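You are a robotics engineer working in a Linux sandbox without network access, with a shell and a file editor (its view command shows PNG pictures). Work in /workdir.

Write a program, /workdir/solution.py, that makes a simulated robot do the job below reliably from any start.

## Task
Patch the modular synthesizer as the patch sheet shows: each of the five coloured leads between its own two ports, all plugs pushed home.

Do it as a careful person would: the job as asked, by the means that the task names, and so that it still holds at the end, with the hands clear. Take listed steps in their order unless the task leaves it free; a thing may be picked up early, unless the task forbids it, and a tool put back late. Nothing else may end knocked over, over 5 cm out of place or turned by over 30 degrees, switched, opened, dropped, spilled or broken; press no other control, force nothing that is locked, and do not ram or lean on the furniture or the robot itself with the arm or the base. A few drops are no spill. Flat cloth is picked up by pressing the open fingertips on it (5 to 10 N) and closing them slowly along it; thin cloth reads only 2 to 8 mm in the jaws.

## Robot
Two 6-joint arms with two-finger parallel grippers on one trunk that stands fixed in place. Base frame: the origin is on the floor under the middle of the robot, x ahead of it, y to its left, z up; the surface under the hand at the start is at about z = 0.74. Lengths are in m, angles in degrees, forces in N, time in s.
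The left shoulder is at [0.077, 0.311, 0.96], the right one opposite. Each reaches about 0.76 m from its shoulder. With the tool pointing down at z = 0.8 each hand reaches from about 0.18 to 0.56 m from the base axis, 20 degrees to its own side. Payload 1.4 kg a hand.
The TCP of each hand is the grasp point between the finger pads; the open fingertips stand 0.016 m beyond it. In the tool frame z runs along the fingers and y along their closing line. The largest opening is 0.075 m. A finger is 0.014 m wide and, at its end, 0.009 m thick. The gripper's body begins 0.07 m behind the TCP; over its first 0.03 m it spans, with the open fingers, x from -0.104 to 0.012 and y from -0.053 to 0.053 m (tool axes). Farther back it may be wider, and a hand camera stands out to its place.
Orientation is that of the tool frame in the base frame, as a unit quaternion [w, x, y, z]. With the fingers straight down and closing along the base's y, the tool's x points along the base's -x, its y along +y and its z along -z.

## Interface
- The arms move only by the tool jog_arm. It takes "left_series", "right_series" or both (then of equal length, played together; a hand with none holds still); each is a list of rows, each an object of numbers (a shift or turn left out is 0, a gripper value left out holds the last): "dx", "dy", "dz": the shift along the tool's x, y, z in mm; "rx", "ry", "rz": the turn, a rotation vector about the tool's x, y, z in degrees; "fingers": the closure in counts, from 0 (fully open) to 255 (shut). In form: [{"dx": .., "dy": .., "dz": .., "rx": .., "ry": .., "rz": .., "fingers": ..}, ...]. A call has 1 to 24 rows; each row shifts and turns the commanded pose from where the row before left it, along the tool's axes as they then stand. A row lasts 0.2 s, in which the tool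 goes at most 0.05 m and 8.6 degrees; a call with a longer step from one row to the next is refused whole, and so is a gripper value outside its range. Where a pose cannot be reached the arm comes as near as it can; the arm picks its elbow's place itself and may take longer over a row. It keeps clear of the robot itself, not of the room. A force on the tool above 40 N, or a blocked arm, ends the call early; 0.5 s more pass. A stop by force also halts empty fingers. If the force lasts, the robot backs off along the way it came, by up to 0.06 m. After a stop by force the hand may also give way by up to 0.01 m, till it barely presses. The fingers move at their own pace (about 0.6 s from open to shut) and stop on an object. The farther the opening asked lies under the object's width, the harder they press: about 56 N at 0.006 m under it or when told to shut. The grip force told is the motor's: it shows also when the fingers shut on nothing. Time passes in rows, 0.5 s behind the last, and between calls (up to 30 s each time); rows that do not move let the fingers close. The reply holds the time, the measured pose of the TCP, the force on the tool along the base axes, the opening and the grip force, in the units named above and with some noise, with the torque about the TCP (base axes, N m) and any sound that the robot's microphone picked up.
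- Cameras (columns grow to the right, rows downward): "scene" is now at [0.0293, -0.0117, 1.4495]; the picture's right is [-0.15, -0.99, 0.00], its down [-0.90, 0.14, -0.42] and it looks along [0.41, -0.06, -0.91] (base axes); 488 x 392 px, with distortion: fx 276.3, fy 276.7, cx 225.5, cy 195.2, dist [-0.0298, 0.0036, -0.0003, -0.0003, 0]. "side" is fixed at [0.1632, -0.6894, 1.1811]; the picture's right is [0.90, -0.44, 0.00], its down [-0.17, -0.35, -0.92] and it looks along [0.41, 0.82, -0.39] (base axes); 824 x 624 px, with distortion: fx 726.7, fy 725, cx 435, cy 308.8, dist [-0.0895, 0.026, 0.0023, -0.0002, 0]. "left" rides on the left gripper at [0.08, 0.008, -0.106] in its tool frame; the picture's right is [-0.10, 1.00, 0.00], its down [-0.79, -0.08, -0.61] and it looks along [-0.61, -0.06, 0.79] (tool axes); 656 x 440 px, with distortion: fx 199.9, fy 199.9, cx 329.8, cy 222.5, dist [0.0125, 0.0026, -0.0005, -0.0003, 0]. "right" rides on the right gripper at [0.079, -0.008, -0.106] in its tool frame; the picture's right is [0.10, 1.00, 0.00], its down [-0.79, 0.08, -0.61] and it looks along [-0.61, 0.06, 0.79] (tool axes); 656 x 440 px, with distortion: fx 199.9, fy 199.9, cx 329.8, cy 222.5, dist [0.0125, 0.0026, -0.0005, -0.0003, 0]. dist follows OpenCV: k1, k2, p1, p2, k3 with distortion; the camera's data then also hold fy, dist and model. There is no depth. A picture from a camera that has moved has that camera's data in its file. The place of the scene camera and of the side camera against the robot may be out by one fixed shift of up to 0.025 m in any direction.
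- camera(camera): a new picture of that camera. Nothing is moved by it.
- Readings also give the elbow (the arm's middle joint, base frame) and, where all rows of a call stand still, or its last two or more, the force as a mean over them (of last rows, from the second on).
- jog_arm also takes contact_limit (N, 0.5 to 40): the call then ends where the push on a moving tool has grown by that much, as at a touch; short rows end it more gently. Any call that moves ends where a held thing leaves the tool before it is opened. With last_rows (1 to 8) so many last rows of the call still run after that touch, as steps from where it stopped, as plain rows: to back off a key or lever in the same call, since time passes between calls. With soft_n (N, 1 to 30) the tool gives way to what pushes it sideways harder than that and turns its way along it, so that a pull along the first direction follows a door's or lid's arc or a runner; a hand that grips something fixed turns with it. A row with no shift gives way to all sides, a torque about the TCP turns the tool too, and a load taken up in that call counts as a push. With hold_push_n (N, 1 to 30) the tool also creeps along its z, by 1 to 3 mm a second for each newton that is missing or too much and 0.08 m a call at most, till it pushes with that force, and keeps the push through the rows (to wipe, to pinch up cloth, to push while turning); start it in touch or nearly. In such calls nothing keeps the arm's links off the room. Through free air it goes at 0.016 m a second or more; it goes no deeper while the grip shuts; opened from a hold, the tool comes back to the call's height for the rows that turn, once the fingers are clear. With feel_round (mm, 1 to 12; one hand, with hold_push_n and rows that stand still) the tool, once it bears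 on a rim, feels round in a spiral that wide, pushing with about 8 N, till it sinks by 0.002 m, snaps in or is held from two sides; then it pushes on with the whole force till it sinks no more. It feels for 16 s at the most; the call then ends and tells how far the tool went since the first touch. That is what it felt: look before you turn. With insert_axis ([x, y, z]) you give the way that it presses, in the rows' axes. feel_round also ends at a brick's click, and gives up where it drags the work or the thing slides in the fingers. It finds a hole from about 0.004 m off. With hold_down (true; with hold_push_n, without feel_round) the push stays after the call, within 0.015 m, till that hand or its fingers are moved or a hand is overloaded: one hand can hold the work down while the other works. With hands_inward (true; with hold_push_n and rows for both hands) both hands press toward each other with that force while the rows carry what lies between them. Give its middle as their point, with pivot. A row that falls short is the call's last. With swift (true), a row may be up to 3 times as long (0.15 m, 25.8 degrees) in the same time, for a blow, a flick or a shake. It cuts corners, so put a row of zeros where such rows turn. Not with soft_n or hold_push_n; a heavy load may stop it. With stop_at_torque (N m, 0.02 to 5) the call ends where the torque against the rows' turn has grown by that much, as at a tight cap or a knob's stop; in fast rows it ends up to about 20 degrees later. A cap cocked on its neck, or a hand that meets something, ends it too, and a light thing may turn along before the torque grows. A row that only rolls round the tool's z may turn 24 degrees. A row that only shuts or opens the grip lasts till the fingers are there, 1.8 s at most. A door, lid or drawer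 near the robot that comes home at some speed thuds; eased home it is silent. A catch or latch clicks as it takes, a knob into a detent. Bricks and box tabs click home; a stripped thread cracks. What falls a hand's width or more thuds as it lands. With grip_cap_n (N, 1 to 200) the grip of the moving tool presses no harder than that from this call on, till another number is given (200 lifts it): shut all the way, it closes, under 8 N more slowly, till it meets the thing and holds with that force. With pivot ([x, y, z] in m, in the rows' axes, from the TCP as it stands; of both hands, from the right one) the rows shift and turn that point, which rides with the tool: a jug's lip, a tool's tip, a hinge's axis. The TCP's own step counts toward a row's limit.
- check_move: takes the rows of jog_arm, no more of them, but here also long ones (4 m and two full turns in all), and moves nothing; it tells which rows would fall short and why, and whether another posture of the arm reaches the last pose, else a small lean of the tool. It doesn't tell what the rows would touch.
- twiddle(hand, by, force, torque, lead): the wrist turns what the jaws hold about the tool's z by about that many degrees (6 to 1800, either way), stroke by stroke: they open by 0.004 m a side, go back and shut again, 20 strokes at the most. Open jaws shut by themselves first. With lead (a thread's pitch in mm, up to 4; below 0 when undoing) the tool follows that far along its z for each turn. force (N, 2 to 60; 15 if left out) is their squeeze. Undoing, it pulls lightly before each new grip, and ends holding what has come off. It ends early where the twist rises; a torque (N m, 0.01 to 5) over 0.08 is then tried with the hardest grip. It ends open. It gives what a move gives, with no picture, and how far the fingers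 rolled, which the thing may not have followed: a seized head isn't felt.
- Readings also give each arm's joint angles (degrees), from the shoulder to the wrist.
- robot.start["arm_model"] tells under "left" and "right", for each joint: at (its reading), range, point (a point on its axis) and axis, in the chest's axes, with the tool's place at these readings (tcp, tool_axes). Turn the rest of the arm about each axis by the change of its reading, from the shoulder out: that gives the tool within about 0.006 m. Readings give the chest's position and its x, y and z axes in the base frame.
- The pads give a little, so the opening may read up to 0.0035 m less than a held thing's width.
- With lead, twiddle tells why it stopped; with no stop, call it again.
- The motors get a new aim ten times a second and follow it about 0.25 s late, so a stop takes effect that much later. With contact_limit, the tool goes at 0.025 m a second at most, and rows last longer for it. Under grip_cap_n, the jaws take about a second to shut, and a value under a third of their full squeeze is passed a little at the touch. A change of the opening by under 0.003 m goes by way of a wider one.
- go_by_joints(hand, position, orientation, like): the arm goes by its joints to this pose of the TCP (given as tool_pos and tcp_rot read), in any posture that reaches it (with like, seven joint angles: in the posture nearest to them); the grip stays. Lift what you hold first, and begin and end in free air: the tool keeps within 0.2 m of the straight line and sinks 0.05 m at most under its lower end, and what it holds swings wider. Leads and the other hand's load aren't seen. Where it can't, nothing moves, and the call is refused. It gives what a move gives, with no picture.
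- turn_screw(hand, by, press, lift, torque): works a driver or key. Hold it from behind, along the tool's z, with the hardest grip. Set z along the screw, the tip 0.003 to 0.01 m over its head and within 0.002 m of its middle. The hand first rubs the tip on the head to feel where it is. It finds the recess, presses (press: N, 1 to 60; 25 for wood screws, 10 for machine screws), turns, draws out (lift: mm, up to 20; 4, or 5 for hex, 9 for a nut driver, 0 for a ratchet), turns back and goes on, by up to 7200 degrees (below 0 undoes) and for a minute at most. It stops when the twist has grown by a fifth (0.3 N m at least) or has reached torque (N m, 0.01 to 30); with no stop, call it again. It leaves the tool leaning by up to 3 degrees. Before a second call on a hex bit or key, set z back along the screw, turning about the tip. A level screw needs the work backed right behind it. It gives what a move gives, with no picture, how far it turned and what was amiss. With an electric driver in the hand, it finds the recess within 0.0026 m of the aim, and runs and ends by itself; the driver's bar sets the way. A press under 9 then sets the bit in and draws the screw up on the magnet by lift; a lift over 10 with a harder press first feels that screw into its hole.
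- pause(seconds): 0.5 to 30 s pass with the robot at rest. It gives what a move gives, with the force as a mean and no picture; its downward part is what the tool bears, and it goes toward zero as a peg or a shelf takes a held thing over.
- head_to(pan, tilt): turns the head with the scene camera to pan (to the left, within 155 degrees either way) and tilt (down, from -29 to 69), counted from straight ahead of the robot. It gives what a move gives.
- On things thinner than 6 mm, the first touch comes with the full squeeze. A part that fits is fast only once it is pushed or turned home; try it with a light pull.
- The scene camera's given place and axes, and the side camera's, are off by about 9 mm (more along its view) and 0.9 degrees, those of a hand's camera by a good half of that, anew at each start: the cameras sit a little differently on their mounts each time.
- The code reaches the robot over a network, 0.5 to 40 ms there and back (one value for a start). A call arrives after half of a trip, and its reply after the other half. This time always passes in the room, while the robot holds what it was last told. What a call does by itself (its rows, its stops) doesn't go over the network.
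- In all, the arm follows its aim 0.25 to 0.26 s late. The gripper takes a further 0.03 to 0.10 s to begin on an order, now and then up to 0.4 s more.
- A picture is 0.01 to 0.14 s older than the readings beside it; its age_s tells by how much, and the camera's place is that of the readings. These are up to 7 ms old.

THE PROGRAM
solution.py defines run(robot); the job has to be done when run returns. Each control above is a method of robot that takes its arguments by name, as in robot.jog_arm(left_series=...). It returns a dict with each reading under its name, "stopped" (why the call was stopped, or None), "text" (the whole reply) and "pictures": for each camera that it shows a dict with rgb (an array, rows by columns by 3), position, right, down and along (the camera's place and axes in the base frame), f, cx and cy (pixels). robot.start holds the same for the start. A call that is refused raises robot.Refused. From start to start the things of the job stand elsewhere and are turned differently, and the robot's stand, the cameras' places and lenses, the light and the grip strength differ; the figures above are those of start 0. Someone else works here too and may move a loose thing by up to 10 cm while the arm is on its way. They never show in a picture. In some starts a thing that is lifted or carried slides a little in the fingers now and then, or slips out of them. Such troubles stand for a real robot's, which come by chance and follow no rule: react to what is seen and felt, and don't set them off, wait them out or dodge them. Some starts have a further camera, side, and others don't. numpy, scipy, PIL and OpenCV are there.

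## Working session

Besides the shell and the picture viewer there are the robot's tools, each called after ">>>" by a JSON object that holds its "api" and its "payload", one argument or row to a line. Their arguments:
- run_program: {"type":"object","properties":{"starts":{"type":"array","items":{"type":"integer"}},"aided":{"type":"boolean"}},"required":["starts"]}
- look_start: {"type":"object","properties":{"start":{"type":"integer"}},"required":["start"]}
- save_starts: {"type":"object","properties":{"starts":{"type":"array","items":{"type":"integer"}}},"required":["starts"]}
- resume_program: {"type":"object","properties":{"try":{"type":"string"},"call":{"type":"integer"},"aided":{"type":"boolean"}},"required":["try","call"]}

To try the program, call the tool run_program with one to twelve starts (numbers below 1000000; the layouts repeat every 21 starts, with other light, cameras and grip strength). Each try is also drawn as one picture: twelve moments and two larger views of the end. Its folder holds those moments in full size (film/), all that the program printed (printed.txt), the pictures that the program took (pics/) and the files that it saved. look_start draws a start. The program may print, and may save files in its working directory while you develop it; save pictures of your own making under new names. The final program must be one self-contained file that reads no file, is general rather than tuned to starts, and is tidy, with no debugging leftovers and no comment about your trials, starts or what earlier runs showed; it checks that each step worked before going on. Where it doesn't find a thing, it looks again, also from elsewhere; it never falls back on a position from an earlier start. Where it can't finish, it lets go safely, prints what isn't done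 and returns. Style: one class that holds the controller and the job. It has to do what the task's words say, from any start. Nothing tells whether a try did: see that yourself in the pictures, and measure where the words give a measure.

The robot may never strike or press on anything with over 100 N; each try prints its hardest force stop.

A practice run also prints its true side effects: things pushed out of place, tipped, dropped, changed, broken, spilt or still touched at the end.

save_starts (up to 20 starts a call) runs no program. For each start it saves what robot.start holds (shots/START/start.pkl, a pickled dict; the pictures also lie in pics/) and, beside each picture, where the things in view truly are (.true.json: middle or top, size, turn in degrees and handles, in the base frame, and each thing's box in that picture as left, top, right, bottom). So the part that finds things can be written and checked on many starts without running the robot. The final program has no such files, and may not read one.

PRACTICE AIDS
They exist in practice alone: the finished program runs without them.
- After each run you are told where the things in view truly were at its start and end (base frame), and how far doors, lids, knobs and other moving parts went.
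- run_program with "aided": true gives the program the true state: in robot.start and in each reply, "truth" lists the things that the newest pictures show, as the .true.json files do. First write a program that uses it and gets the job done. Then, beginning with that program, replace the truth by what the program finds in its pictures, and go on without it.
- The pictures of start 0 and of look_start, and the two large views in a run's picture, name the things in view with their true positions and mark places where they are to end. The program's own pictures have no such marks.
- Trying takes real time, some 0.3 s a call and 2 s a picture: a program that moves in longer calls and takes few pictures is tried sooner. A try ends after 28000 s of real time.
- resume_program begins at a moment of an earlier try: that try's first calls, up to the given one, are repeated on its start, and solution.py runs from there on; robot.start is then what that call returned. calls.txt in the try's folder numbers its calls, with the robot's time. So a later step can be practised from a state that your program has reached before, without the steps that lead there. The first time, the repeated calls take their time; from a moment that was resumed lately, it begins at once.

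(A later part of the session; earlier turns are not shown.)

View /workdir/v/a.png

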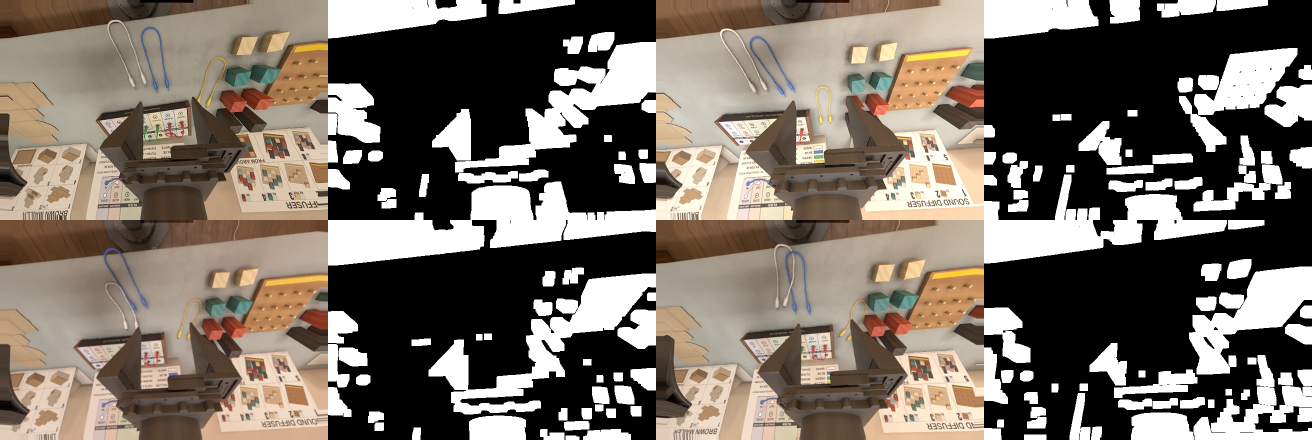

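```bash
cd /workdir; ls; wc -l src/*.py; cat mk.sh; cat e14.py; cat tools/devhead.py
```

```text
__pycache__
e1.py
e10.py
e11.py
e12.py
e13.py
e14.py
e2.py
e3.py
e4.py
e5.py
e6.py
e7.py
e8.py
e9.py
lg.sh
lw.sh
mk.sh
pics
runs
shots
solution.py
src
src_034
src_035
start0
tools
v
  327 src/a_head.py
   86 src/b_panel.py
  199 src/c_motion.py
   78 src/d_calib.py
   57 src/e_look.py
  117 src/f_plug.py
  237 src/g_fetch.py
  154 src/h_insert.py
  107 src/i_job.py
    4 src/z_run.py
 1366 total
cd /workdir; cat src/[a-y]_*.py tools/devhead.py $1 > solution.py; python -m py_compile solution.py
def run(robot):
    import traceback
    try:
        s=Dev(Spy(robot)); s.robot.most=10; s.most_setbacks=4; s.work()
    except Exception as e: log(traceback.format_exc()[-500:] if not isinstance(e,SystemError) else 'ABORT')
    print(len(s.home),s.robot.time)

import pickle
np.set_printoptions(precision=4,suppress=True,linewidth=200)
LOG=open('log.txt','w')
def log(*a): print(*a,file=LOG,flush=True)
class Spy:
    def __init__(s,robot): s.r=robot; s.start=robot.start; s.Refused=robot.Refused; s.calls=0; s.time=0; s.most=2; s.cut=130
    def __getattr__(s,n):
        f=getattr(s.r,n)
        def g(**k):
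            r=f(**k); s.calls+=1; s.last=r; s.time=r.get('time',s.time)
            if r.get('stopped'):
                b='was blocked' in r['stopped']; log('  block' if b else '  STOP',s.calls,r['stopped'][11:30] if b else r['stopped'][:150]); s.stops=s.__dict__.get('stops',0)+(not b)
                if s.stops>=s.most: raise SystemError('stops')
            if n!='camera':
              for l in r['text'].split('\n'):
                if l and not l.startswith(('time','left_','right_','chest','head ','stops so','truth','stopped in')) and 'joints allow' not in l: log('  >',s.calls,l[:s.cut])
            return r
        return g
class Dev(Patcher):
    aim=np.zeros(3); n=0; tag=''; truth=None; synth_true=None
    def picture(s,cam):
        v=Patcher.picture(s,cam); r=s.robot.last; P=dict(r['pictures'][cam]); s.truth=P['truth']=r.get('truth')
        for t in s.truth or []:
            if t['name']=='modular synthesizer': s.synth_true=frame([*t['centre'][:2],PANEL_Z],turn(Z,t['yaw']+90))
        s.name=f"{s.n:03d}_{cam}_{s.tag or s.robot.calls}"; s.n+=1; P['synth_true']=s.synth_true; P['call']=s.robot.calls; s.P=P
        cv2.imwrite(s.name+'.png',P['rgb'][...,::-1]); s.dump(); return v
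    def dump(s):
        P={k:v for k,v in s.P.items() if k!='rgb'}; P['ctl']=s.ctl(); pickle.dump(P,open(s.name+'.pkl','wb'))
    def ctl(s): return {k:v for k,v in s.__dict__.items() if k not in('robot','texture','P','truth')}
    def place_view(s,h,v,*a):
        T0=np.linalg.inv(s.synth)@s.pose(h); v=Patcher.place_view(s,h,v,*a); t=twist_between(T0,np.linalg.inv(s.synth)@s.pose(h))
        log('  look',s.name,len(v.marks.points) if v.marks else None,round(float(getattr(v,'surprise',-1)),1),(t[:3]*1000).round(1)); s.dump(); return v
    def plugs(s,col):
        M=s.synth@np.linalg.inv(s.synth_true) if s.synth_true is not None else np.eye(4); out=[]
        for t in s.truth:
            if t['name']==col+' plug':
                a=np.radians(t['tilt']); out.append((carry(M,t['centre']),M[:3,:3]@(heading(t['yaw']+90)*np.sin(a)-Z*np.cos(a))))
        return out
    def snap(s,cam,tag):
        s.tag=tag
        try: v=s.look(cam) if cam in HANDS else s.picture(cam)
        except s.robot.Refused: v=None
        s.tag=''; return v
    def settle(s,h,*a):
        e=lambda: ((s.pose(h)[:3,3]-s.arms[h].stance[:3])*1000).round(1); a0=e(); c=s.robot.calls; Patcher.settle(s,h,*a); log('  settle',h,a0,'->',e(),s.robot.calls-c)
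    def err(s,col,P,ref=None):
        pl=s.plugs(col) if s.truth else []
        if not pl or P is None: return '-'
        c,a=min(pl,key=lambda p:np.linalg.norm(p[0]-P[:3,3])); f=heading(bearing(P[:3,0] if abs(P[2,2])>.6 else P[:3,2]))
        return f"{((P[:3,3]-c)*1000@np.c_[f,np.cross(Z,f),Z]).round(1)} tilt {np.degrees(np.arccos(np.clip(-P[2,2],-1,1))):.0f}/{np.degrees(np.arccos(np.clip(-a[2],-1,1))):.0f}"
    def find_lying(s,v,col):
        r=Patcher.find_lying(s,v,col); log('lying',s.name,[(s.err(col,p),round(float(q),2)) for p,q in r]); return r
    def choose_plug(s,col):
        r=Patcher.choose_plug(s,col); log('chosen',r.hand,r.turned,r.behind,r.stance[4],round(float(r.cost),2),(r.plug[:2,3]*1000).round(),round(bearing(r.plug[:3,2]))); return r
    def advance(s,col):
        s.mark('advance '+col)
        try: Patcher.advance(s,col)
        except Setback as e:
            log('SETBACK',s.robot.calls,e); s.snap('side','setback'); s.snap('scene','setback'); s.setbacks=s.__dict__.get('setbacks',0)+1
            if s.setbacks>=s.most_setbacks: raise SystemError('setbacks')
            raise
    most_setbacks=3
    def refind_plug(s,views,col,guess,*a,**k):
        P,q=Patcher.refind_plug(s,views,col,guess,*a,**k); log('refind',s.name,q.round(2),'moved',round(1000*np.linalg.norm(P[:3,3]-guess[:3,3]),1),'err',s.err(col,P)); return P,q
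    def find_hanging(s,views,col,guess):
        P,q=Patcher.find_hanging(s,views,col,guess); log('hanging',s.name,round(float(q),2),None if P is None else ((P[:3,3]-guess)*1000).round(),'err',s.err(col,P)); return P,q
    def grasp(s,h,P):
        Patcher.grasp(s,h,P); a=s.arms[h]; log('grasp',h,a.width,(a.held.pose[:3,3]*1000).round(1),round(a.held.slant,1))
    def measure_held(s,h,*a):
        Patcher.measure_held(s,h,*a); a=s.arms[h]; log('held',h,(a.held.pose[:3,3]*1000).round(1),round(a.held.slant,1))
    def rehang(s,*a):
        r=Patcher.rehang(s,*a); log('rehang',r,s.arms[OTHER[a[0]]].stance.round(2)); return r
    def catch(s,h,col,plug,st,w):
        if abs(st[3])!=52 or st[5] or abs(st[4]-61)>8: log('catch',st[3:].round())
        return Patcher.catch(s,h,col,plug,st,w)
    def patch(s,col):
        if s.is_patched(col): return
        Patcher.patch(s,col); s.snap('side','done'+col)
    def check_plugs(s):
        s.mark('check'); Patcher.check_plugs(s); log('checked',len(s.home))
    def press(s,h,yaw,*F):
        r=Patcher.press(s,h,yaw,*F); log('  press',F[-1],((s.pin_tip(h)-s.aim)*1000@turn(Z,yaw)).round(1)); return r
    def find_hole(s,h,hole,yaw):
        s.aim=hole; s.pecks=0; r=Patcher.find_hole(s,h,hole,yaw); log('hole',h,r,s.pecks); return r
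    def set_down(s,h,p,yaw):
        r=Patcher.set_down(s,h,p,yaw); s.pecks+=1; log('  peck',((p-s.aim)*1000@turn(Z,yaw))[:2].round(1),((r-s.aim)*1000@turn(Z,yaw)).round(1)); return r
    def plug_in(s,h,col,port):
        Patcher.plug_in(s,h,col,port); log('plugged',col,h)
    def mark(s,tag): log('==',tag,s.robot.calls,s.robot.time); pickle.dump(s.ctl(),open(f'ctl_{s.robot.calls}.pkl','wb'))
def resume(robot,path):
    s=Dev.__new__(Dev); s.__dict__.update(pickle.load(open('/workdir/runs/'+path,'rb'))); s.robot=Spy(robot); s.texture=draw_panel(); s.n=100
    s.robot.calls=int(path.split('_')[-1][:-4]); return s
```

```bash
cd /workdir; cat src/a_head.py src/b_panel.py src/c_motion.py
```

```text
"""Patches the modular synthesizer with two arms."""
from itertools import combinations, compress, islice, product
from types import SimpleNamespace

import cv2
import numpy as np
from scipy.optimize import least_squares
from scipy.spatial.transform import Rotation

X, Y, Z = np.eye(3)
HANDS = ("left", "right")
OTHER = {"left": "right", "right": "left"}
SIDE = {"left": 1, "right": -1}

TABLE_Z = 0.74
PANEL_Z = 0.7895
SYNTH_HALF = (0.076, 0.183)
# Lower than this z, a hand's camera keeps ahead of this x so as to clear the robot's own base.
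TRUNK_X, TRUNK_Z = 0.21, 0.905

# The panel's ports from left to right, back row first, and the patch sheet's list.
PORT_NAMES = (
    "SEQUENCER PITCH", "OSCILLATOR PITCH", "WOBBLE SINE", "FILTER CUTOFF",
    "FILTER HIGH", "ENVELOPE GATE", "AMPLIFIER LEVEL",
    "SEQUENCER GATE", "OSCILLATOR RAMP", "WOBBLE SQUARE", "FILTER IN",
    "FILTER LOW", "ENVELOPE OUT", "AMPLIFIER IN")
PORTS = {name: np.array([(-0.008, -0.052)[i // 7], 0.048 * (3 - i % 7), 0.0])
         for i, name in enumerate(PORT_NAMES)}
PATCH = {
    "red": ("SEQUENCER PITCH", "OSCILLATOR PITCH"),
    "green": ("WOBBLE SINE", "FILTER CUTOFF"),
    "yellow": ("OSCILLATOR RAMP", "FILTER IN"),
    "white": ("ENVELOPE OUT", "AMPLIFIER LEVEL"),
    "blue": ("FILTER LOW", "AMPLIFIER IN"),
}
MODULES = tuple(dict.fromkeys(name.split()[0] for name in PORT_NAMES))
DIVIDERS = (0.168, 0.12, 0.072, 0.024, -0.072, -0.12, -0.168)
WORD_SIZES = {
    "PITCH": (7.4, 30), "SINE": (7.4, 23.3), "CUTOFF": (7.4, 38.7), "HIGH": (7.4, 24.8), "GATE": (7.4, 27),
    "LEVEL": (7.4, 32.3), "RAMP": (7.4, 30), "SQUARE": (6.2, 34.5), "IN": (7.4, 9.5), "LOW": (7.4, 23),
    "OUT": (7.4, 21.3), "SEQUENCER": (5, 41), "OSCILLATOR": (5, 41.5), "WOBBLE": (6.8, 41.5),
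    "FILTER": (7.4, 35), "ENVELOPE": (5.6, 41.5), "AMPLIFIER": (5.6, 41.5)}
KNOBS = [np.array([0.050, 0.048 * (3 - i), 0.0]) for i in range(7)]
# Patches of the panel that fix a camera's place: x, y, half their length and width, and their own error.
MARKS = np.array(
    [(x, y, 0.0105, 0.0105, 0.0001) for x, y, _ in PORTS.values()]
    + [(x + 0.0165, y, 0.0055, WORD_SIZES[name.split()[1]][1] / 2000 + 0.002, 0.0004) for name, (x, y, _) in PORTS.items()]
    + [(-0.071, y, 0.006, 0.01, 0.0002) for y in DIVIDERS] + [(0.026, y, 0.01, 0.01, 0.0003) for y in DIVIDERS[1:-1]])
# A lead's hue, how far it may be off, and its least strength of colour.
DYES = {"red": (32, 22, 0.35), "yellow": (84, 22, 0.5), "green": (157, 36, 0.3), "blue": (248, 32, 0.3)}

# A plug's own z runs from its middle toward its pin. Its outline, in mm: place along z, distance
# from the axis, how far the edge faces along z, weight, and whether it has the lead's colour.
PIN_TIP, RIM, PLUG_RADIUS = 0.0255, 0.0125, 0.0055
OUTLINE = np.array([(z, side * r, facing, weight, dyed) for side in (-1, 1) for z, r, facing, weight, dyed in (
    *[(z, 5.5, 0, 1, 1) for z in (-12, -7, -2, 3, 7, 10.5)], (-16, 4.25, -0.64, 2, 1),
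    (-20, 3, 0, 1, 1), (-23.5, 3, 0, 1, 1), (-30, 2.1, 0, 0.7, 1), (12.5, 3.7, 1, 2.5, 1),
    *[(z, 1.75, 0, 0.6, 0) for z in (15.5, 19, 22.5)], (25.4, 0.1, 1, 0.4, 0))])
# Places beside a plug, in the same form, where neither an edge nor its colour belongs.
BARE = np.array([(z, side * r, 0) for side in (-1, 1) for z, r in (
    (-33, 6), (-27, 6), (-9, 9), (0, 9), (9, 9), (17, 5.5), (21, 5.5), (25, 5.5))])
OUTLINE_SHARES = OUTLINE[:, 3] / OUTLINE[:, 3].sum()
FINGER = ((0.008, 0.017), (-0.008, 0.017), (-0.07, -0.04), (0.01, -0.04))
# Points round the half-shut fingers, the gripper's body and the camera, tight and with some room to spare.
HULL = np.array([(x, side * (y + spare), z) for side in (-1, 1) for spare in (0, 0.007, 0.014) for x, y, z in (
    (0.008, 0.029, 0), (-0.025, 0.025, 0), (0.008, 0.036, -0.02), (-0.045, 0.028, -0.02), (0.008, 0.043, -0.04),
    (-0.03, 0.04, -0.04), (-0.07, 0.03, -0.04), (0.012, 0.053, -0.07), (-0.045, 0.053, -0.07), (0.085, 0.015, -0.085))])
FINGERTIPS = np.array([[0.0065, -0.0393, 0.016], [0.0065, 0.0393, 0.016]])

# What is estimated from the pictures: the synthesizer's x, y and turn, and for each arm its
# joints' fixed errors, their play, and the error of its camera's mount.
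SYNTH = slice(0, 3)
OFFSET = {"left": slice(3, 9), "right": slice(21, 27)}
PLAY = {"left": slice(9, 15), "right": slice(27, 33)}
MOUNT = {"left": slice(15, 21), "right": slice(33, 39)}
SYNTH_SPREAD = np.array([0.02, 0.02, 0.04])
PLAY_SPREAD = np.radians([0.2, 0.2, 0.2, 0.3, 0.3, 0.3])
ARM_SPREAD = np.r_[np.radians([1.5, 1.5, 1.5, 3, 3, 3]), PLAY_SPREAD, [0.006] * 3, [0.007] * 3]

FRICTION_LAG = np.radians([0.2, 0.4, 0.4, 0.4, 0.25, 0.3])
JOINT_STIFFNESS = np.array([80, 80, 80, 20, 10, 10])
# How far each joint sags beyond its motor, in radians for each metre of the hand's lever about it.
SAG = np.array([0, 0.022, 0.01, 0.04, 0.18, 0])
OPEN, WIDE, AJAR, LOOSE, SHUT = 0, 40, 150, 187, 255
PLUG_WIDTHS, CABLE_WIDTHS = (0.0075, 0.0125), (0.0006, 0.005)
# Where a plug's middle belongs in the tool's axes.
GRIP = (0.0035, 0, 0.013)
# How far behind a plug's middle its cable is taken where the plug itself can't be got at.
BY_CABLE = 0.044

# How much deeper a pin reads, for each newton, than it truly is.
FLEX = 0.00038
# A pin that is let down reads this much short of where it was aimed.
LANDS_SHORT = 0.002

# How far the tool leans while it holds a plug upright, and the left hand's bearing at the panel.
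SLANT, PANEL_YAW = 60, -32

# Stances (x, y, z, yaw, pitch) of the left hand; the right hand's are their mirror images.
PARK = (0.32, 0.30, 0.98, -10, 15)
OVERVIEWS = ((0.33, 0.15, 0.97, 0, 0), (0.48, 0.25, 0.94, 0, 14), (0.38, 0.28, 0.96, 0, 0), (0.28, 0.12, 0.92, -20, -10))
LIFT_LYING = (0.40, 0.0, 1.19, -35, 75)
LIFT_UPRIGHT = ((0.35, 0.04, 0.90, -52, 50), (0.34, 0.07, 1.0, -55, 28), (0.34, 0.07, 1.08, -55, 16))
LIFT_REVERSED = (0.35, 0.06, 1.15, -55, 34)
HAND_DOWN = ((0.42, 0.06, 1.17, -10, 60), (0.46, 0.12, 1.14, 20, 43), (0.46, 0.11, 1.05, 35, 24))
STAND_BACK = ((0.44, 0.19, 1.06, 15, 25), (0.34, 0.19, 0.97, -30, 40))
SPREAD_TAKER = ((0.39, 0.08, 0.87, -62, 57), (0.38, 0.11, 0.89, -60, 58), (0.38, 0.115, 0.89, -55, 60))
SPREAD_HOLDER = ((0.39, 0.05, 1.04, -55, 25), (0.39, 0.09, 0.98, -58, 42), (0.38, 0.115, 0.89, -55, 60))
PUT_DOWN = ((0.34, -0.13, 1.12, -60, 45), (0.34, -0.11, 1.06, -60, 35), (0.34, 0.05, 0.97, -60, 20), (0.34, 0.15, 0.79, -60, 10))
INSPECT = (0.39, 0.085, 0.89, -42, 60)
# Views of a dangling plug: how far before and above it the tool stands, its yaw and its pitch.
GLANCES = ((0.07, 0.05, -80, 55), (0.08, 0.085, -35, 40), (0.08, 0.085, -85, 40), (0.07, 0.06, -42, 52))
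HEAD_VIEWS = ((0, 58), (-12, 52), (12, 52), (0, 66))
CHECKS = ((0.36, 0.10, 0.93, -10, 45), (0.38, 0.12, 0.89, -25, 60))
SURVEY = ((0.40, 0.17, 0.98, -10, 10), (0.36, 0.16, 0.90, -45, 55), (0.44, 0.15, 0.88, 5, 30))

TEXEL = 0.00025
TEXTURE_HALF = (0.095, 0.19)


def turn(axis, degrees):
    return Rotation.from_rotvec(np.radians(degrees) * axis).as_matrix()


def frame(position, axes=np.eye(3)):
    pose = np.eye(4)
    pose[:3, :3], pose[:3, 3] = axes, position
    return pose


def carry(pose, points):
    return np.asarray(points) @ pose[:3, :3].T + pose[:3, 3]


def nudge(pose, twist):
    """Shifts a pose and turns it about its own origin; the twist is in base axes."""
    return frame(pose[:3, 3] + twist[:3],
                 Rotation.from_rotvec(twist[3:]).as_matrix() @ pose[:3, :3])


def twist_between(start, end):
    return np.r_[end[:3, 3] - start[:3, 3],
                 Rotation.from_matrix(end[:3, :3] @ start[:3, :3].T).as_rotvec()]


def in_full(stance):
    return np.r_[stance, 0.0][:6]


def shifted(stance, shift):
    return in_full(stance) + np.r_[shift, 0, 0, 0]


def tool_pose(stance):
    """A stance is x, y, z, yaw, pitch and maybe roll: fingers down, then leaning by pitch toward the bearing yaw."""
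    yaw, pitch, roll = in_full(stance)[3:]
    return frame(stance[:3], turn(Z, yaw) @ turn(X, roll) @ turn(Y, 180 - pitch))


def stance_of(pose):
    ahead = unit(np.cross(pose[:3, 1], Z))
    pitch = np.arctan2(pose[:3, 2] @ ahead, -pose[:3, 0] @ ahead)
    return np.r_[pose[:3, 3], bearing(ahead), np.degrees([pitch, np.arcsin(pose[2, 1])])]


def sided(hand, stances):
    """Stances are written for the left hand and mirrored for the right."""
    return np.array(stances, float) * [1, SIDE[hand], 1, SIDE[hand], 1]


def heading(degrees):
    return turn(Z, degrees) @ X


def bearing(vector):
    return np.degrees(np.arctan2(vector[1], vector[0]))


def unit(vector):
    return vector / np.sqrt(np.einsum("...i,...i", vector, vector))[..., None]


def blur(image, sigma):
    return cv2.GaussianBlur(image, (0, 0), sigma)


def make_view(picture):
    """A picture without distortion, with its lens and its camera's pose."""
    lens = np.array([[picture["f"], 0, picture["cx"]],
                     [0, picture.get("fy", picture["f"]), picture["cy"]], [0, 0, 1]])
    rgb = np.asarray(picture["rgb"], np.float32) / 255
    maps = cv2.initUndistortRectifyMap(lens, np.array(picture.get("dist", [0.0] * 5), float),
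                                       None, lens, rgb.shape[1::-1], cv2.CV_32FC1)
    rgb = cv2.remap(rgb, *maps, cv2.INTER_CUBIC, borderMode=cv2.BORDER_REPLICATE).clip(0, 1)
    axes = np.array([picture["right"], picture["down"], picture["along"]]).T
    return SimpleNamespace(rgb=rgb, grey=rgb.mean(axis=2), clear=np.ones(rgb.shape[:2], np.float32), lens=lens,
                           pose=frame(picture["position"], Rotation.from_matrix(axes).as_matrix()))


def project(view, points, pose=None):
    pose = view.pose if pose is None else pose
    matrix = view.lens @ pose[:3, :3].T
    local = matrix @ np.reshape(points, (-1, 3)).T - (matrix @ pose[:3, 3])[:, None]
    return (local[:2] / np.maximum(local[2], 1e-3)).T.reshape(*np.shape(points)[:-1], 2)


def sample(image, pixels):
    """Reads an image between its pixels; what lies outside it reads as zero."""
    flat = pixels.reshape(-1, 2).astype(np.float32)
    padded = np.resize(flat, (-(-len(flat) // 512), 512, 2))
    values = cv2.remap(image, padded, None, cv2.INTER_LINEAR)
    return values.reshape(-1, *image.shape[2:])[:len(flat)].reshape(pixels.shape[:-1] + image.shape[2:])


def grid(xs, ys, z):
    return np.stack(np.broadcast_arrays(xs[:, None], ys[None, :], z), axis=-1)


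def peak(scores):
    """The place (column, row) and height of a score map's best value."""
    row, column = np.unravel_index(scores.argmax(), scores.shape)
    place = np.array([column, row], float)
    for k, line, at in ((0, scores[row], column), (1, scores[:, column], row)):
        if 0 < at < len(line) - 1:
            a, b, c = line[at - 1:at + 2]
            place[k] += 0.5 * (a - c) / min(a - 2 * b + c, -1e-9)
    return place, scores[row, column]


def plug_pose(middle, axis, up=Z):
    """A plug's pose; its x lies as near to the direction up as it can."""
    across = unit(np.cross(axis, up))
    return frame(middle, np.column_stack([np.cross(across, axis), across, axis]))


def held_as(pose):
    """A plug in a hand: its pose and its pin's tip in the tool's axes, the pitch that sets it upright,
    and whether it can be plugged in like that."""
    slant = np.degrees(np.arctan2(pose[0, 2], pose[2, 2]))
    fits = 50 < slant < 73 and 0.001 < pose[:3, 3] @ pose[:3, 2] < 0.02
    return SimpleNamespace(pose=pose, tip=carry(pose, PIN_TIP * Z), slant=slant, fits=fits,
                           by_cable=pose[:3, 3] @ pose[:3, 2] > 0.03)


def tint(view, colour, lying=False):
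    """For each pixel, from 0 to 1, how well it fits a lead's colour; only a lying plug is well lit."""
    light = view.rgb / view.table
    red, green, blue = np.log(light + 0.1).transpose(2, 0, 1)
    a, b = 0.87 * (red - green), (red + green) / 2 - blue
    strength, shade = np.hypot(a, b), light.mean(axis=2)
    if colour == "white":
        most, darkest = (0.3, 1.0) if lying else (0.5, 0.25)
        fit = ((most - strength) / 0.15).clip(0, 1) * ((shade - darkest) / 0.35).clip(0, 1)
    else:
        hue, width, least = DYES[colour]
        off = (np.degrees(np.arctan2(b, a)) - hue + 180) % 360 - 180
        fit = (2.2 * (1 - abs(off) / width)).clip(0, 1) * ((strength - least) / 0.2).clip(0, 1)
    return fit if lying else np.maximum(fit, (2.5 * (0.4 - shade)).clip(0, 0.6))


def differs(light, least):
    """Where a picture's light, as a logarithm against the table's, shows something else than table or shadow."""
    shade = light.mean(axis=2)
    return (np.linalg.norm(light - shade[..., None], axis=2) > least) | (shade > 1.3 * least) | (shade < -5 * least)


def bulky_parts(view):
    """Where a view shows things that are thicker than a lead."""
    other = differs(np.log(view.rgb / view.table + 0.1) - 0.25, 0.22).astype(np.uint8)
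    return np.float32(cv2.morphologyEx(other, cv2.MORPH_OPEN, np.ones((13, 13))))


def edge_colours(view):
    """The picture in a form in which a step of shade or of colour counts alike in light and shadow."""
    light = np.log(view.rgb / view.table + 0.4).astype(np.float32)
    shade = light.mean(axis=2, keepdims=True)
    return 2 * light - shade


def outline(view, middles, axes, shape=OUTLINE):
    """Where the outlines of such plugs show, and the outward direction there."""
    middles, axes = middles[..., None, :], axes[..., None, :]
    sight = unit(view.pose[:3, 3] - middles)
    across = unit(np.cross(axes, sight))
    along, out, facing = shape[:, :1] / 1000, shape[:, 1:2] / 1000, shape[:, 2:3]
    bulge = (along == RIM) * np.sqrt(np.maximum(PLUG_RADIUS ** 2 - out ** 2, 0))
    deep = -np.sign((sight * axes).sum(-1, keepdims=True)) * np.cross(across, axes)
    points = middles + along * axes + out * across + bulge * deep
    pixels = project(view, points)
    tangent = project(view, points + 0.001 * (np.sqrt(1 - facing ** 2) * axes - facing * np.sign(out) * across))
    normals = unit(tangent - pixels + 1e-9)[..., ::-1] * (1, -1)
    outward = project(view, points + 0.001 * (np.sign(out) * (facing < 1) * across + facing * axes)) - pixels
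    return pixels, normals * np.sign((normals * outward).sum(-1, keepdims=True))


def draw_word(texture, word, middle, size, shade):
    ink = cv2.putText(np.zeros((100, 600), np.uint8), word, (10, 70), cv2.FONT_HERSHEY_SIMPLEX, 2, 255, 9)
    left, top, width, height = cv2.boundingRect(ink)
    row, column = np.round((np.array(middle) - np.divide(size, 2) + TEXTURE_HALF) / TEXEL).astype(int)
    rows, columns = np.round(np.divide(size, TEXEL)).astype(int)
    ink = cv2.resize(ink[top:top + height, left:left + width], (columns, rows), interpolation=cv2.INTER_AREA)
    patch = texture[row:row + rows, column:column + columns]
    patch += (shade - patch) * ink[::-1, ::-1] / 255


def draw_panel():
    """The panel in grey, from above: rows run along its x, columns along its y."""
    xs, ys = (np.arange(-half, half, TEXEL) + TEXEL / 2 for half in TEXTURE_HALF)
    x, y = xs[:, None], ys[None, :]
    texture = np.full((len(xs), len(ys)), 0.7, np.float32)
< truncated lines 311-338 >
...resize(blur(self.texture, 5), None, fx=TEXEL / step, fy=TEXEL / step,
                              interpolation=cv2.INTER_AREA)
        template = template - blur(template, 5)
        xs, ys = np.arange(-0.25, 0.25, step), np.arange(-0.5, 0.5, step)
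        best = (-1, None)
        for yaw in range(-45, 46, 2):
            plane = frame([0.55, 0, PANEL_Z], turn(Z, yaw))
            flat = sample(view.grey, project(view, carry(plane, grid(xs, ys, 0.0))))
            place, score = peak(cv2.matchTemplate(flat - blur(flat, 5), template, cv2.TM_CCOEFF_NORMED))
            if score > best[0]:
                middle = place[::-1] * step + (xs[0], ys[0]) + TEXTURE_HALF
                best = (score, plane @ frame([*middle, 0]))
        return best[1], best[0]

    def render_panel(self, view, pose):
        """How the panel would look from a camera at this pose."""
        local = np.linalg.inv(pose) @ self.synth
        x, y = TEXEL / 2 - np.array(TEXTURE_HALF)
        to_panel = np.array([[0, TEXEL, x], [TEXEL, 0, y], [0, 0, 1]])
        finer = np.array([[3, 0, 1], [0, 5, 2], [0, 0, 1]])
        height, width = view.grey.shape
        image = cv2.warpPerspective(self.texture, finer @ view.lens @ local[:3, [0, 1, 3]] @ to_panel,
                                    (3 * width, 5 * height), borderValue=0.3)
        return blur(cv2.resize(image, (width, height), interpolation=cv2.INTER_AREA), 0.7)

    def match_marks(self, view, pose, reach):
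        """Finds the panel's marks within about reach of their places: points, pixels, and errors in pixels."""
        expected = self.render_panel(view, pose)
        limit = np.array(view.grey.shape[::-1])
        covered = [tuple(PORTS[port][:2]) for port in self.standing]
        found = []
        for x, y, length, width, error in MARKS:
            point = carry(self.synth, (x, y, 0))
            box = project(view, carry(self.synth, grid(x + np.array([-length, length]), y + np.array([-width, width]), 0.0)), pose)
            low, high = np.floor(box.min((0, 1)) - 3).astype(int), np.ceil(box.max((0, 1)) + 4).astype(int)
            if (x, y) in covered or (low < 0).any() or (high > limit).any() or (high - low).min() < 10:
                continue
            scale = view.lens[0, 0] / ((point - pose[:3, 3]) @ pose[:3, 2])
            margin = int(2 + reach * (scale + 500))
            first, last = np.maximum(low - margin, 0), np.minimum(high + margin, limit)
            place, score = peak(cv2.matchTemplate(
                view.grey[first[1]:last[1], first[0]:last[0]],
                expected[low[1]:high[1], low[0]:high[0]], cv2.TM_CCOEFF_NORMED))
            if score > 0.55:
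                found.append([*point, *project(view, point, pose) + place + first - low,
                              np.hypot(0.2, scale * error) / score ** 2])
        found = np.reshape(found, (-1, 6))
        return found[:, :3], found[:, 3:5], found[:, 5]

    def register(self, view, reach):
        """The marks of the panel (its own axes) that agree on one camera pose, with their pixels and errors."""
        pose = view.pose
        spread = np.r_[[0.012] * 3, [0.05] * 3]
        for reach, slack in ((reach, 7), (0.004, 3.5), (0.001, 2.5)):
            points, pixels, errors = self.match_marks(view, pose, reach)
            if len(points) < 4:
                return None

            def misses(x):
                return (project(view, points, nudge(pose, x * spread)) - pixels) / errors[:, None]
            now = misses(np.zeros(6))
            slopes = np.stack([(misses(1e-3 * d) - now) * 1e3 for d in np.eye(6)], axis=-1)
            triples = np.array(list(combinations(range(len(points)), 3)))
            a, b = slopes[triples].reshape(-1, 6, 6), -now[triples].reshape(-1, 6, 1)
            guesses = np.linalg.solve(a.transpose(0, 2, 1) @ a + 2 * np.eye(6), a.transpose(0, 2, 1) @ b)[..., 0]
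            gaps = np.linalg.norm(np.einsum("nij,gj->gni", slopes, guesses) + now, axis=-1)
            votes = np.maximum(1 - (gaps / slack) ** 2, 0).sum(1) - 0.1 * (guesses ** 2).sum(1)
            good = gaps[votes.argmax()] < slack
            offset = twist_between(view.pose, pose) / spread
            pose = nudge(pose, spread * least_squares(lambda x: np.r_[misses(x)[good].ravel(), 0.7 * (x + offset)],
                                                      guesses[votes.argmax()], loss="soft_l1").x)
        good = np.linalg.norm(misses(np.zeros(6)), axis=1) < 2.5
        if good.sum() < 6:
            return None
        return SimpleNamespace(points=carry(np.linalg.inv(self.synth), points[good]), pixels=pixels[good],
                               errors=errors[good], pose=pose)

    def __init__(self, robot):
        self.robot = robot
        self.texture = draw_panel()
        self.state = np.zeros(39)
        self.doubt = np.diag(np.r_[SYNTH_SPREAD, ARM_SPREAD, ARM_SPREAD] ** 2)
        self.sounds = set()
        self.table = {}
        self.standing = {}
        self.home = set()
        self.missed = []
        self.kinked = False
        self.arms = {}
        for hand in HANDS:
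            model = robot.start["arm_model"][hand]
            chest = np.array(robot.start["chest position"])
            used = [0, 1, 3, 4, 5, 6]
            self.arms[hand] = SimpleNamespace(
                held=None, joints=np.radians(model["at"])[used],
                zero=np.radians(model["at"])[used], limits=np.radians(model["range"])[used],
                points=np.array(model["point"])[used] + chest, axes=unit(np.array(model["axis"])[used]),
                tool=frame(np.array(model["tcp"]) + chest,
                           Rotation.from_matrix(np.array(model["tool_axes"]).T).as_matrix()))
        self.take_readings(robot.start)
        for hand, arm in self.arms.items():
            arm.command, arm.stance = arm.read, stance_of(arm.read)
            arm.mount = np.linalg.inv(arm.read) @ make_view(robot.start["pictures"][hand]).pose

    def forward(self, hand, joints):
        """The tool's pose at these joint angles, and its twist per joint."""
        arm = self.arms[hand]
        turns = Rotation.from_rotvec(arm.axes * (joints - arm.zero)[:, None]).as_matrix()
        moved, points, axes = np.eye(4), [], []
        for point, axis, rotation in zip(arm.points, arm.axes, turns):
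            points.append(carry(moved, point))
            axes.append(moved[:3, :3] @ axis)
            moved = moved @ frame(point - rotation @ point, rotation)
        pose = moved @ arm.tool
        return pose, np.vstack([np.cross(axes, pose[:3, 3] - points).T, np.transpose(axes)])

    def inverse(self, hand, pose, joints, error=0.0):
        """Joint angles that come nearest to a pose, and by how much they miss it."""
        arm = self.arms[hand]
        weights = np.r_[1, 1, 1, 0.2, 0.2, 0.2]
        low, high = arm.limits.T + error + np.radians([[4, 4, 15, 4, 4, 4], [-4] * 6])
        for _ in range(30):
            reached, slopes = self.forward(hand, joints)
            miss = weights * twist_between(reached, pose)
            if np.linalg.norm(miss) < 2e-5:
                break
            slopes = slopes * weights[:, None]
            for _ in range(2):
                step = np.linalg.solve(slopes.T @ slopes + 1e-5 * np.eye(6), slopes.T @ miss)
                slopes = slopes * np.where(step > 0, joints < high, joints > low)
            joints = np.clip(joints + step * min(1, 0.35 / abs(step).max()), low, high)
        return joints, np.linalg.norm(miss)

    def sag(self, hand, joints):
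        pose, slopes = self.forward(hand, joints)
        return SAG * (slopes.T @ np.r_[-Z, np.cross(0.09 * pose[:3, 2], Z)])

    def take_readings(self, reply):
        for hand, arm in self.arms.items():
            w, x, y, z = reply[hand + "_tcp_rot"]
            arm.read = frame(reply[hand + "_tool_pos"], Rotation.from_quat([x, y, z, w]).as_matrix())
            told = np.radians(reply[hand + "_joint angles"])[[0, 1, 3, 4, 5, 6]]
            joints = self.inverse(hand, arm.read, told)[0]
            self.forget_play(hand, joints - arm.joints)
            arm.joints, arm.sag = joints, self.sag(hand, joints)
            arm.width = reply[hand + "_width"]
            arm.force = np.array(reply[hand + "_force"])
        self.sounds.update(sound for line in reply["text"].splitlines() if line.startswith("heard")
                           for sound in ("snap", "pop") if sound in line)

    def play(self, paths, fingers=None):
        """Sends commanded poses as rows, cutting long steps; tells whether they ran to the end."""
        steps = list(zip(*paths.values()))
        while steps:
            series = {hand: [] for hand in paths}
            while steps and max(map(len, series.values())) < 24:
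                twists = [twist_between(self.arms[hand].command, pose) for hand, pose in zip(paths, steps[0])]
                cuts = int(np.linalg.norm(np.reshape(twists, (-1, 2, 3)) / [[0.047], [0.142]], axis=2).max()) + 1
                for hand, twist in zip(paths, twists):
                    series[hand].append(self.next_row(hand, twist / cuts, fingers))
                steps = steps[cuts == 1:]
            reply = self.robot.jog_arm(**{hand + "_series": rows for hand, rows in series.items()})
            self.take_readings(reply)
            for hand in paths:
                arm = self.arms[hand]
                if reply["stopped"]:
                    arm.command, arm.stance = arm.read, stance_of(self.pose(hand))
                elif hand + " hand out of reach" in reply["text"]:
                    self.go_by_joints(hand, arm.read)
            self.check_grips()
            if reply["stopped"]:
                return False
        return True

    def next_row(self, hand, twist, fingers):
        arm = self.arms[hand]
        step = np.linalg.inv(arm.command) @ nudge(arm.command, twist)
        arm.command = arm.command @ step
        values = np.r_[1000 * step[:3, 3], Rotation.from_matrix(step[:3, :3]).as_rotvec(degrees=True)]
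        row = dict(zip(("dx", "dy", "dz", "rx", "ry", "rz"), map(float, values)))
        return row if fingers is None else {**row, "fingers": fingers}

    def go_by_joints(self, hand, pose):
        """Commands a pose outright, so that it is known again what the rows add to."""
        arm = self.arms[hand]
        x, y, z, w = Rotation.from_matrix(pose[:3, :3]).as_quat().tolist()
        like = np.insert(np.degrees(self.inverse(hand, pose, arm.joints)[0]), 2, 0).tolist()
        try:
            self.take_readings(self.robot.go_by_joints(
                hand=hand, position=pose[:3, 3].tolist(), orientation=[w, x, y, z], like=like))
            arm.command = pose
        except self.robot.Refused:
            arm.command = arm.read

    def has_hold(self, hand, held):
        least, most = CABLE_WIDTHS if held.by_cable else PLUG_WIDTHS
        return least < self.arms[hand].width < most

    def check_grips(self):
        for hand, arm in self.arms.items():
            if arm.held and not self.has_hold(hand, arm.held):
                arm.held = None
                raise Setback(f"the {hand} hand lost its plug")

    def motor_angles(self, hand, pose):
        """The joint readings at which the tool truly has this pose."""
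        arm = self.arms[hand]
        error = self.state[OFFSET[hand]] + self.state[PLAY[hand]]
        joints = self.inverse(hand, pose, arm.joints + error, error)[0]
        return joints - error - self.sag(hand, joints)

    def move(self, pace=1.0, fingers=None, **routes):
        """Takes the hands together through their stances."""
        corners = np.array([[self.arms[hand].stance, *map(in_full, route if np.ndim(route[0]) else [route])]
                            for hand, route in routes.items()])
        paths = {hand: [] for hand in routes}
        for start, end in zip(corners.swapaxes(0, 1), corners.swapaxes(0, 1)[1:]):
            span = end - start
            rows = max(np.linalg.norm(span[:, :3], axis=1).max() / 0.04,
                       np.linalg.norm(span[:, 3:], axis=1).max() / 7.5)
            for share in np.linspace(0, 1, int(rows / pace) + 2)[1:]:
                for hand, stance in zip(routes, start + share * span):
                    pose = tool_pose(shifted(stance, self.off_trunk(hand, stance) * X))
                    paths[hand].append(self.forward(hand, self.motor_angles(hand, pose))[0])
        for hand, route in zip(routes, corners):
            self.arms[hand].stance = route[-1]
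        if not self.play(paths, fingers):
            raise Setback("an arm was stopped on its way")

    def settle(self, hand, within=0.0015):
        """Brings a hand to rest on its stance against the friction of its joints."""
        arm = self.arms[hand]
        goal = tool_pose(arm.stance)
        for _ in range(4):
            miss = twist_between(self.pose(hand), goal)
            if np.linalg.norm(miss[:3]) < within:
                break
            slopes = self.forward(hand, arm.joints)[1] * np.r_[1, 1, 1, 0.1, 0.1, 0.1][:, None]
            needed = np.linalg.solve(slopes.T @ slopes + 1e-3 * np.eye(6), slopes.T @ np.r_[miss[:3], 0.1 * miss[3:]])
            lead = self.inverse(hand, arm.command, arm.joints)[0] - arm.joints
            way = np.sign(needed)
            push = np.where(abs(needed) > 0.0007, way * np.maximum(way * lead, 0.6 * FRICTION_LAG), 0.5 * lead)
            self.play({hand: [self.forward(hand, arm.joints + needed + push)[0]]})

    def off_trunk(self, hand, stance):
        """How far a stance has to come forward for the hand's camera to clear the robot's base."""
        x, _, z = carry(tool_pose(stance), self.arms[hand].mount[:3, 3])
        return max(min(TRUNK_X - x, 3 * (TRUNK_Z - z)), 0)

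    def reaches(self, hand, stance):
        """Whether a hand can take this stance, with its camera clear of the table and of the robot's base."""
        arm, pose = self.arms[hand], tool_pose(stance)
        return (carry(pose, arm.mount[:3, 3])[2] > TABLE_Z + 0.033 and not self.off_trunk(hand, stance)
                and self.inverse(hand, pose, arm.joints)[1] < 0.0005)

    def release(self, hand, fingers=AJAR):
        self.arms[hand].held = None
        self.play({hand: [self.arms[hand].command]}, fingers)

    def holders(self):
        return [hand for hand in HANDS if self.arms[hand].held]

    def grasp(self, hand, plug):
        """Shuts the fingers on a plug that has this pose."""
        arm = self.arms[hand]
        local = np.linalg.inv(self.pose(hand)) @ plug
        self.play({hand: [arm.command]}, SHUT)
        held = held_as(plug_pose(local[:3, 3] * (1, 0, 1), unit(local[:3, 2] * (1, 0, 1)), turn(Y, -90) @ local[:3, 2]))
        if not self.has_hold(hand, held):
            raise Setback(f"the {hand} hand missed the plug")
        arm.held = held

    def wait(self, seconds):
        self.take_readings(self.robot.pause(seconds=seconds))
        self.check_grips()
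```

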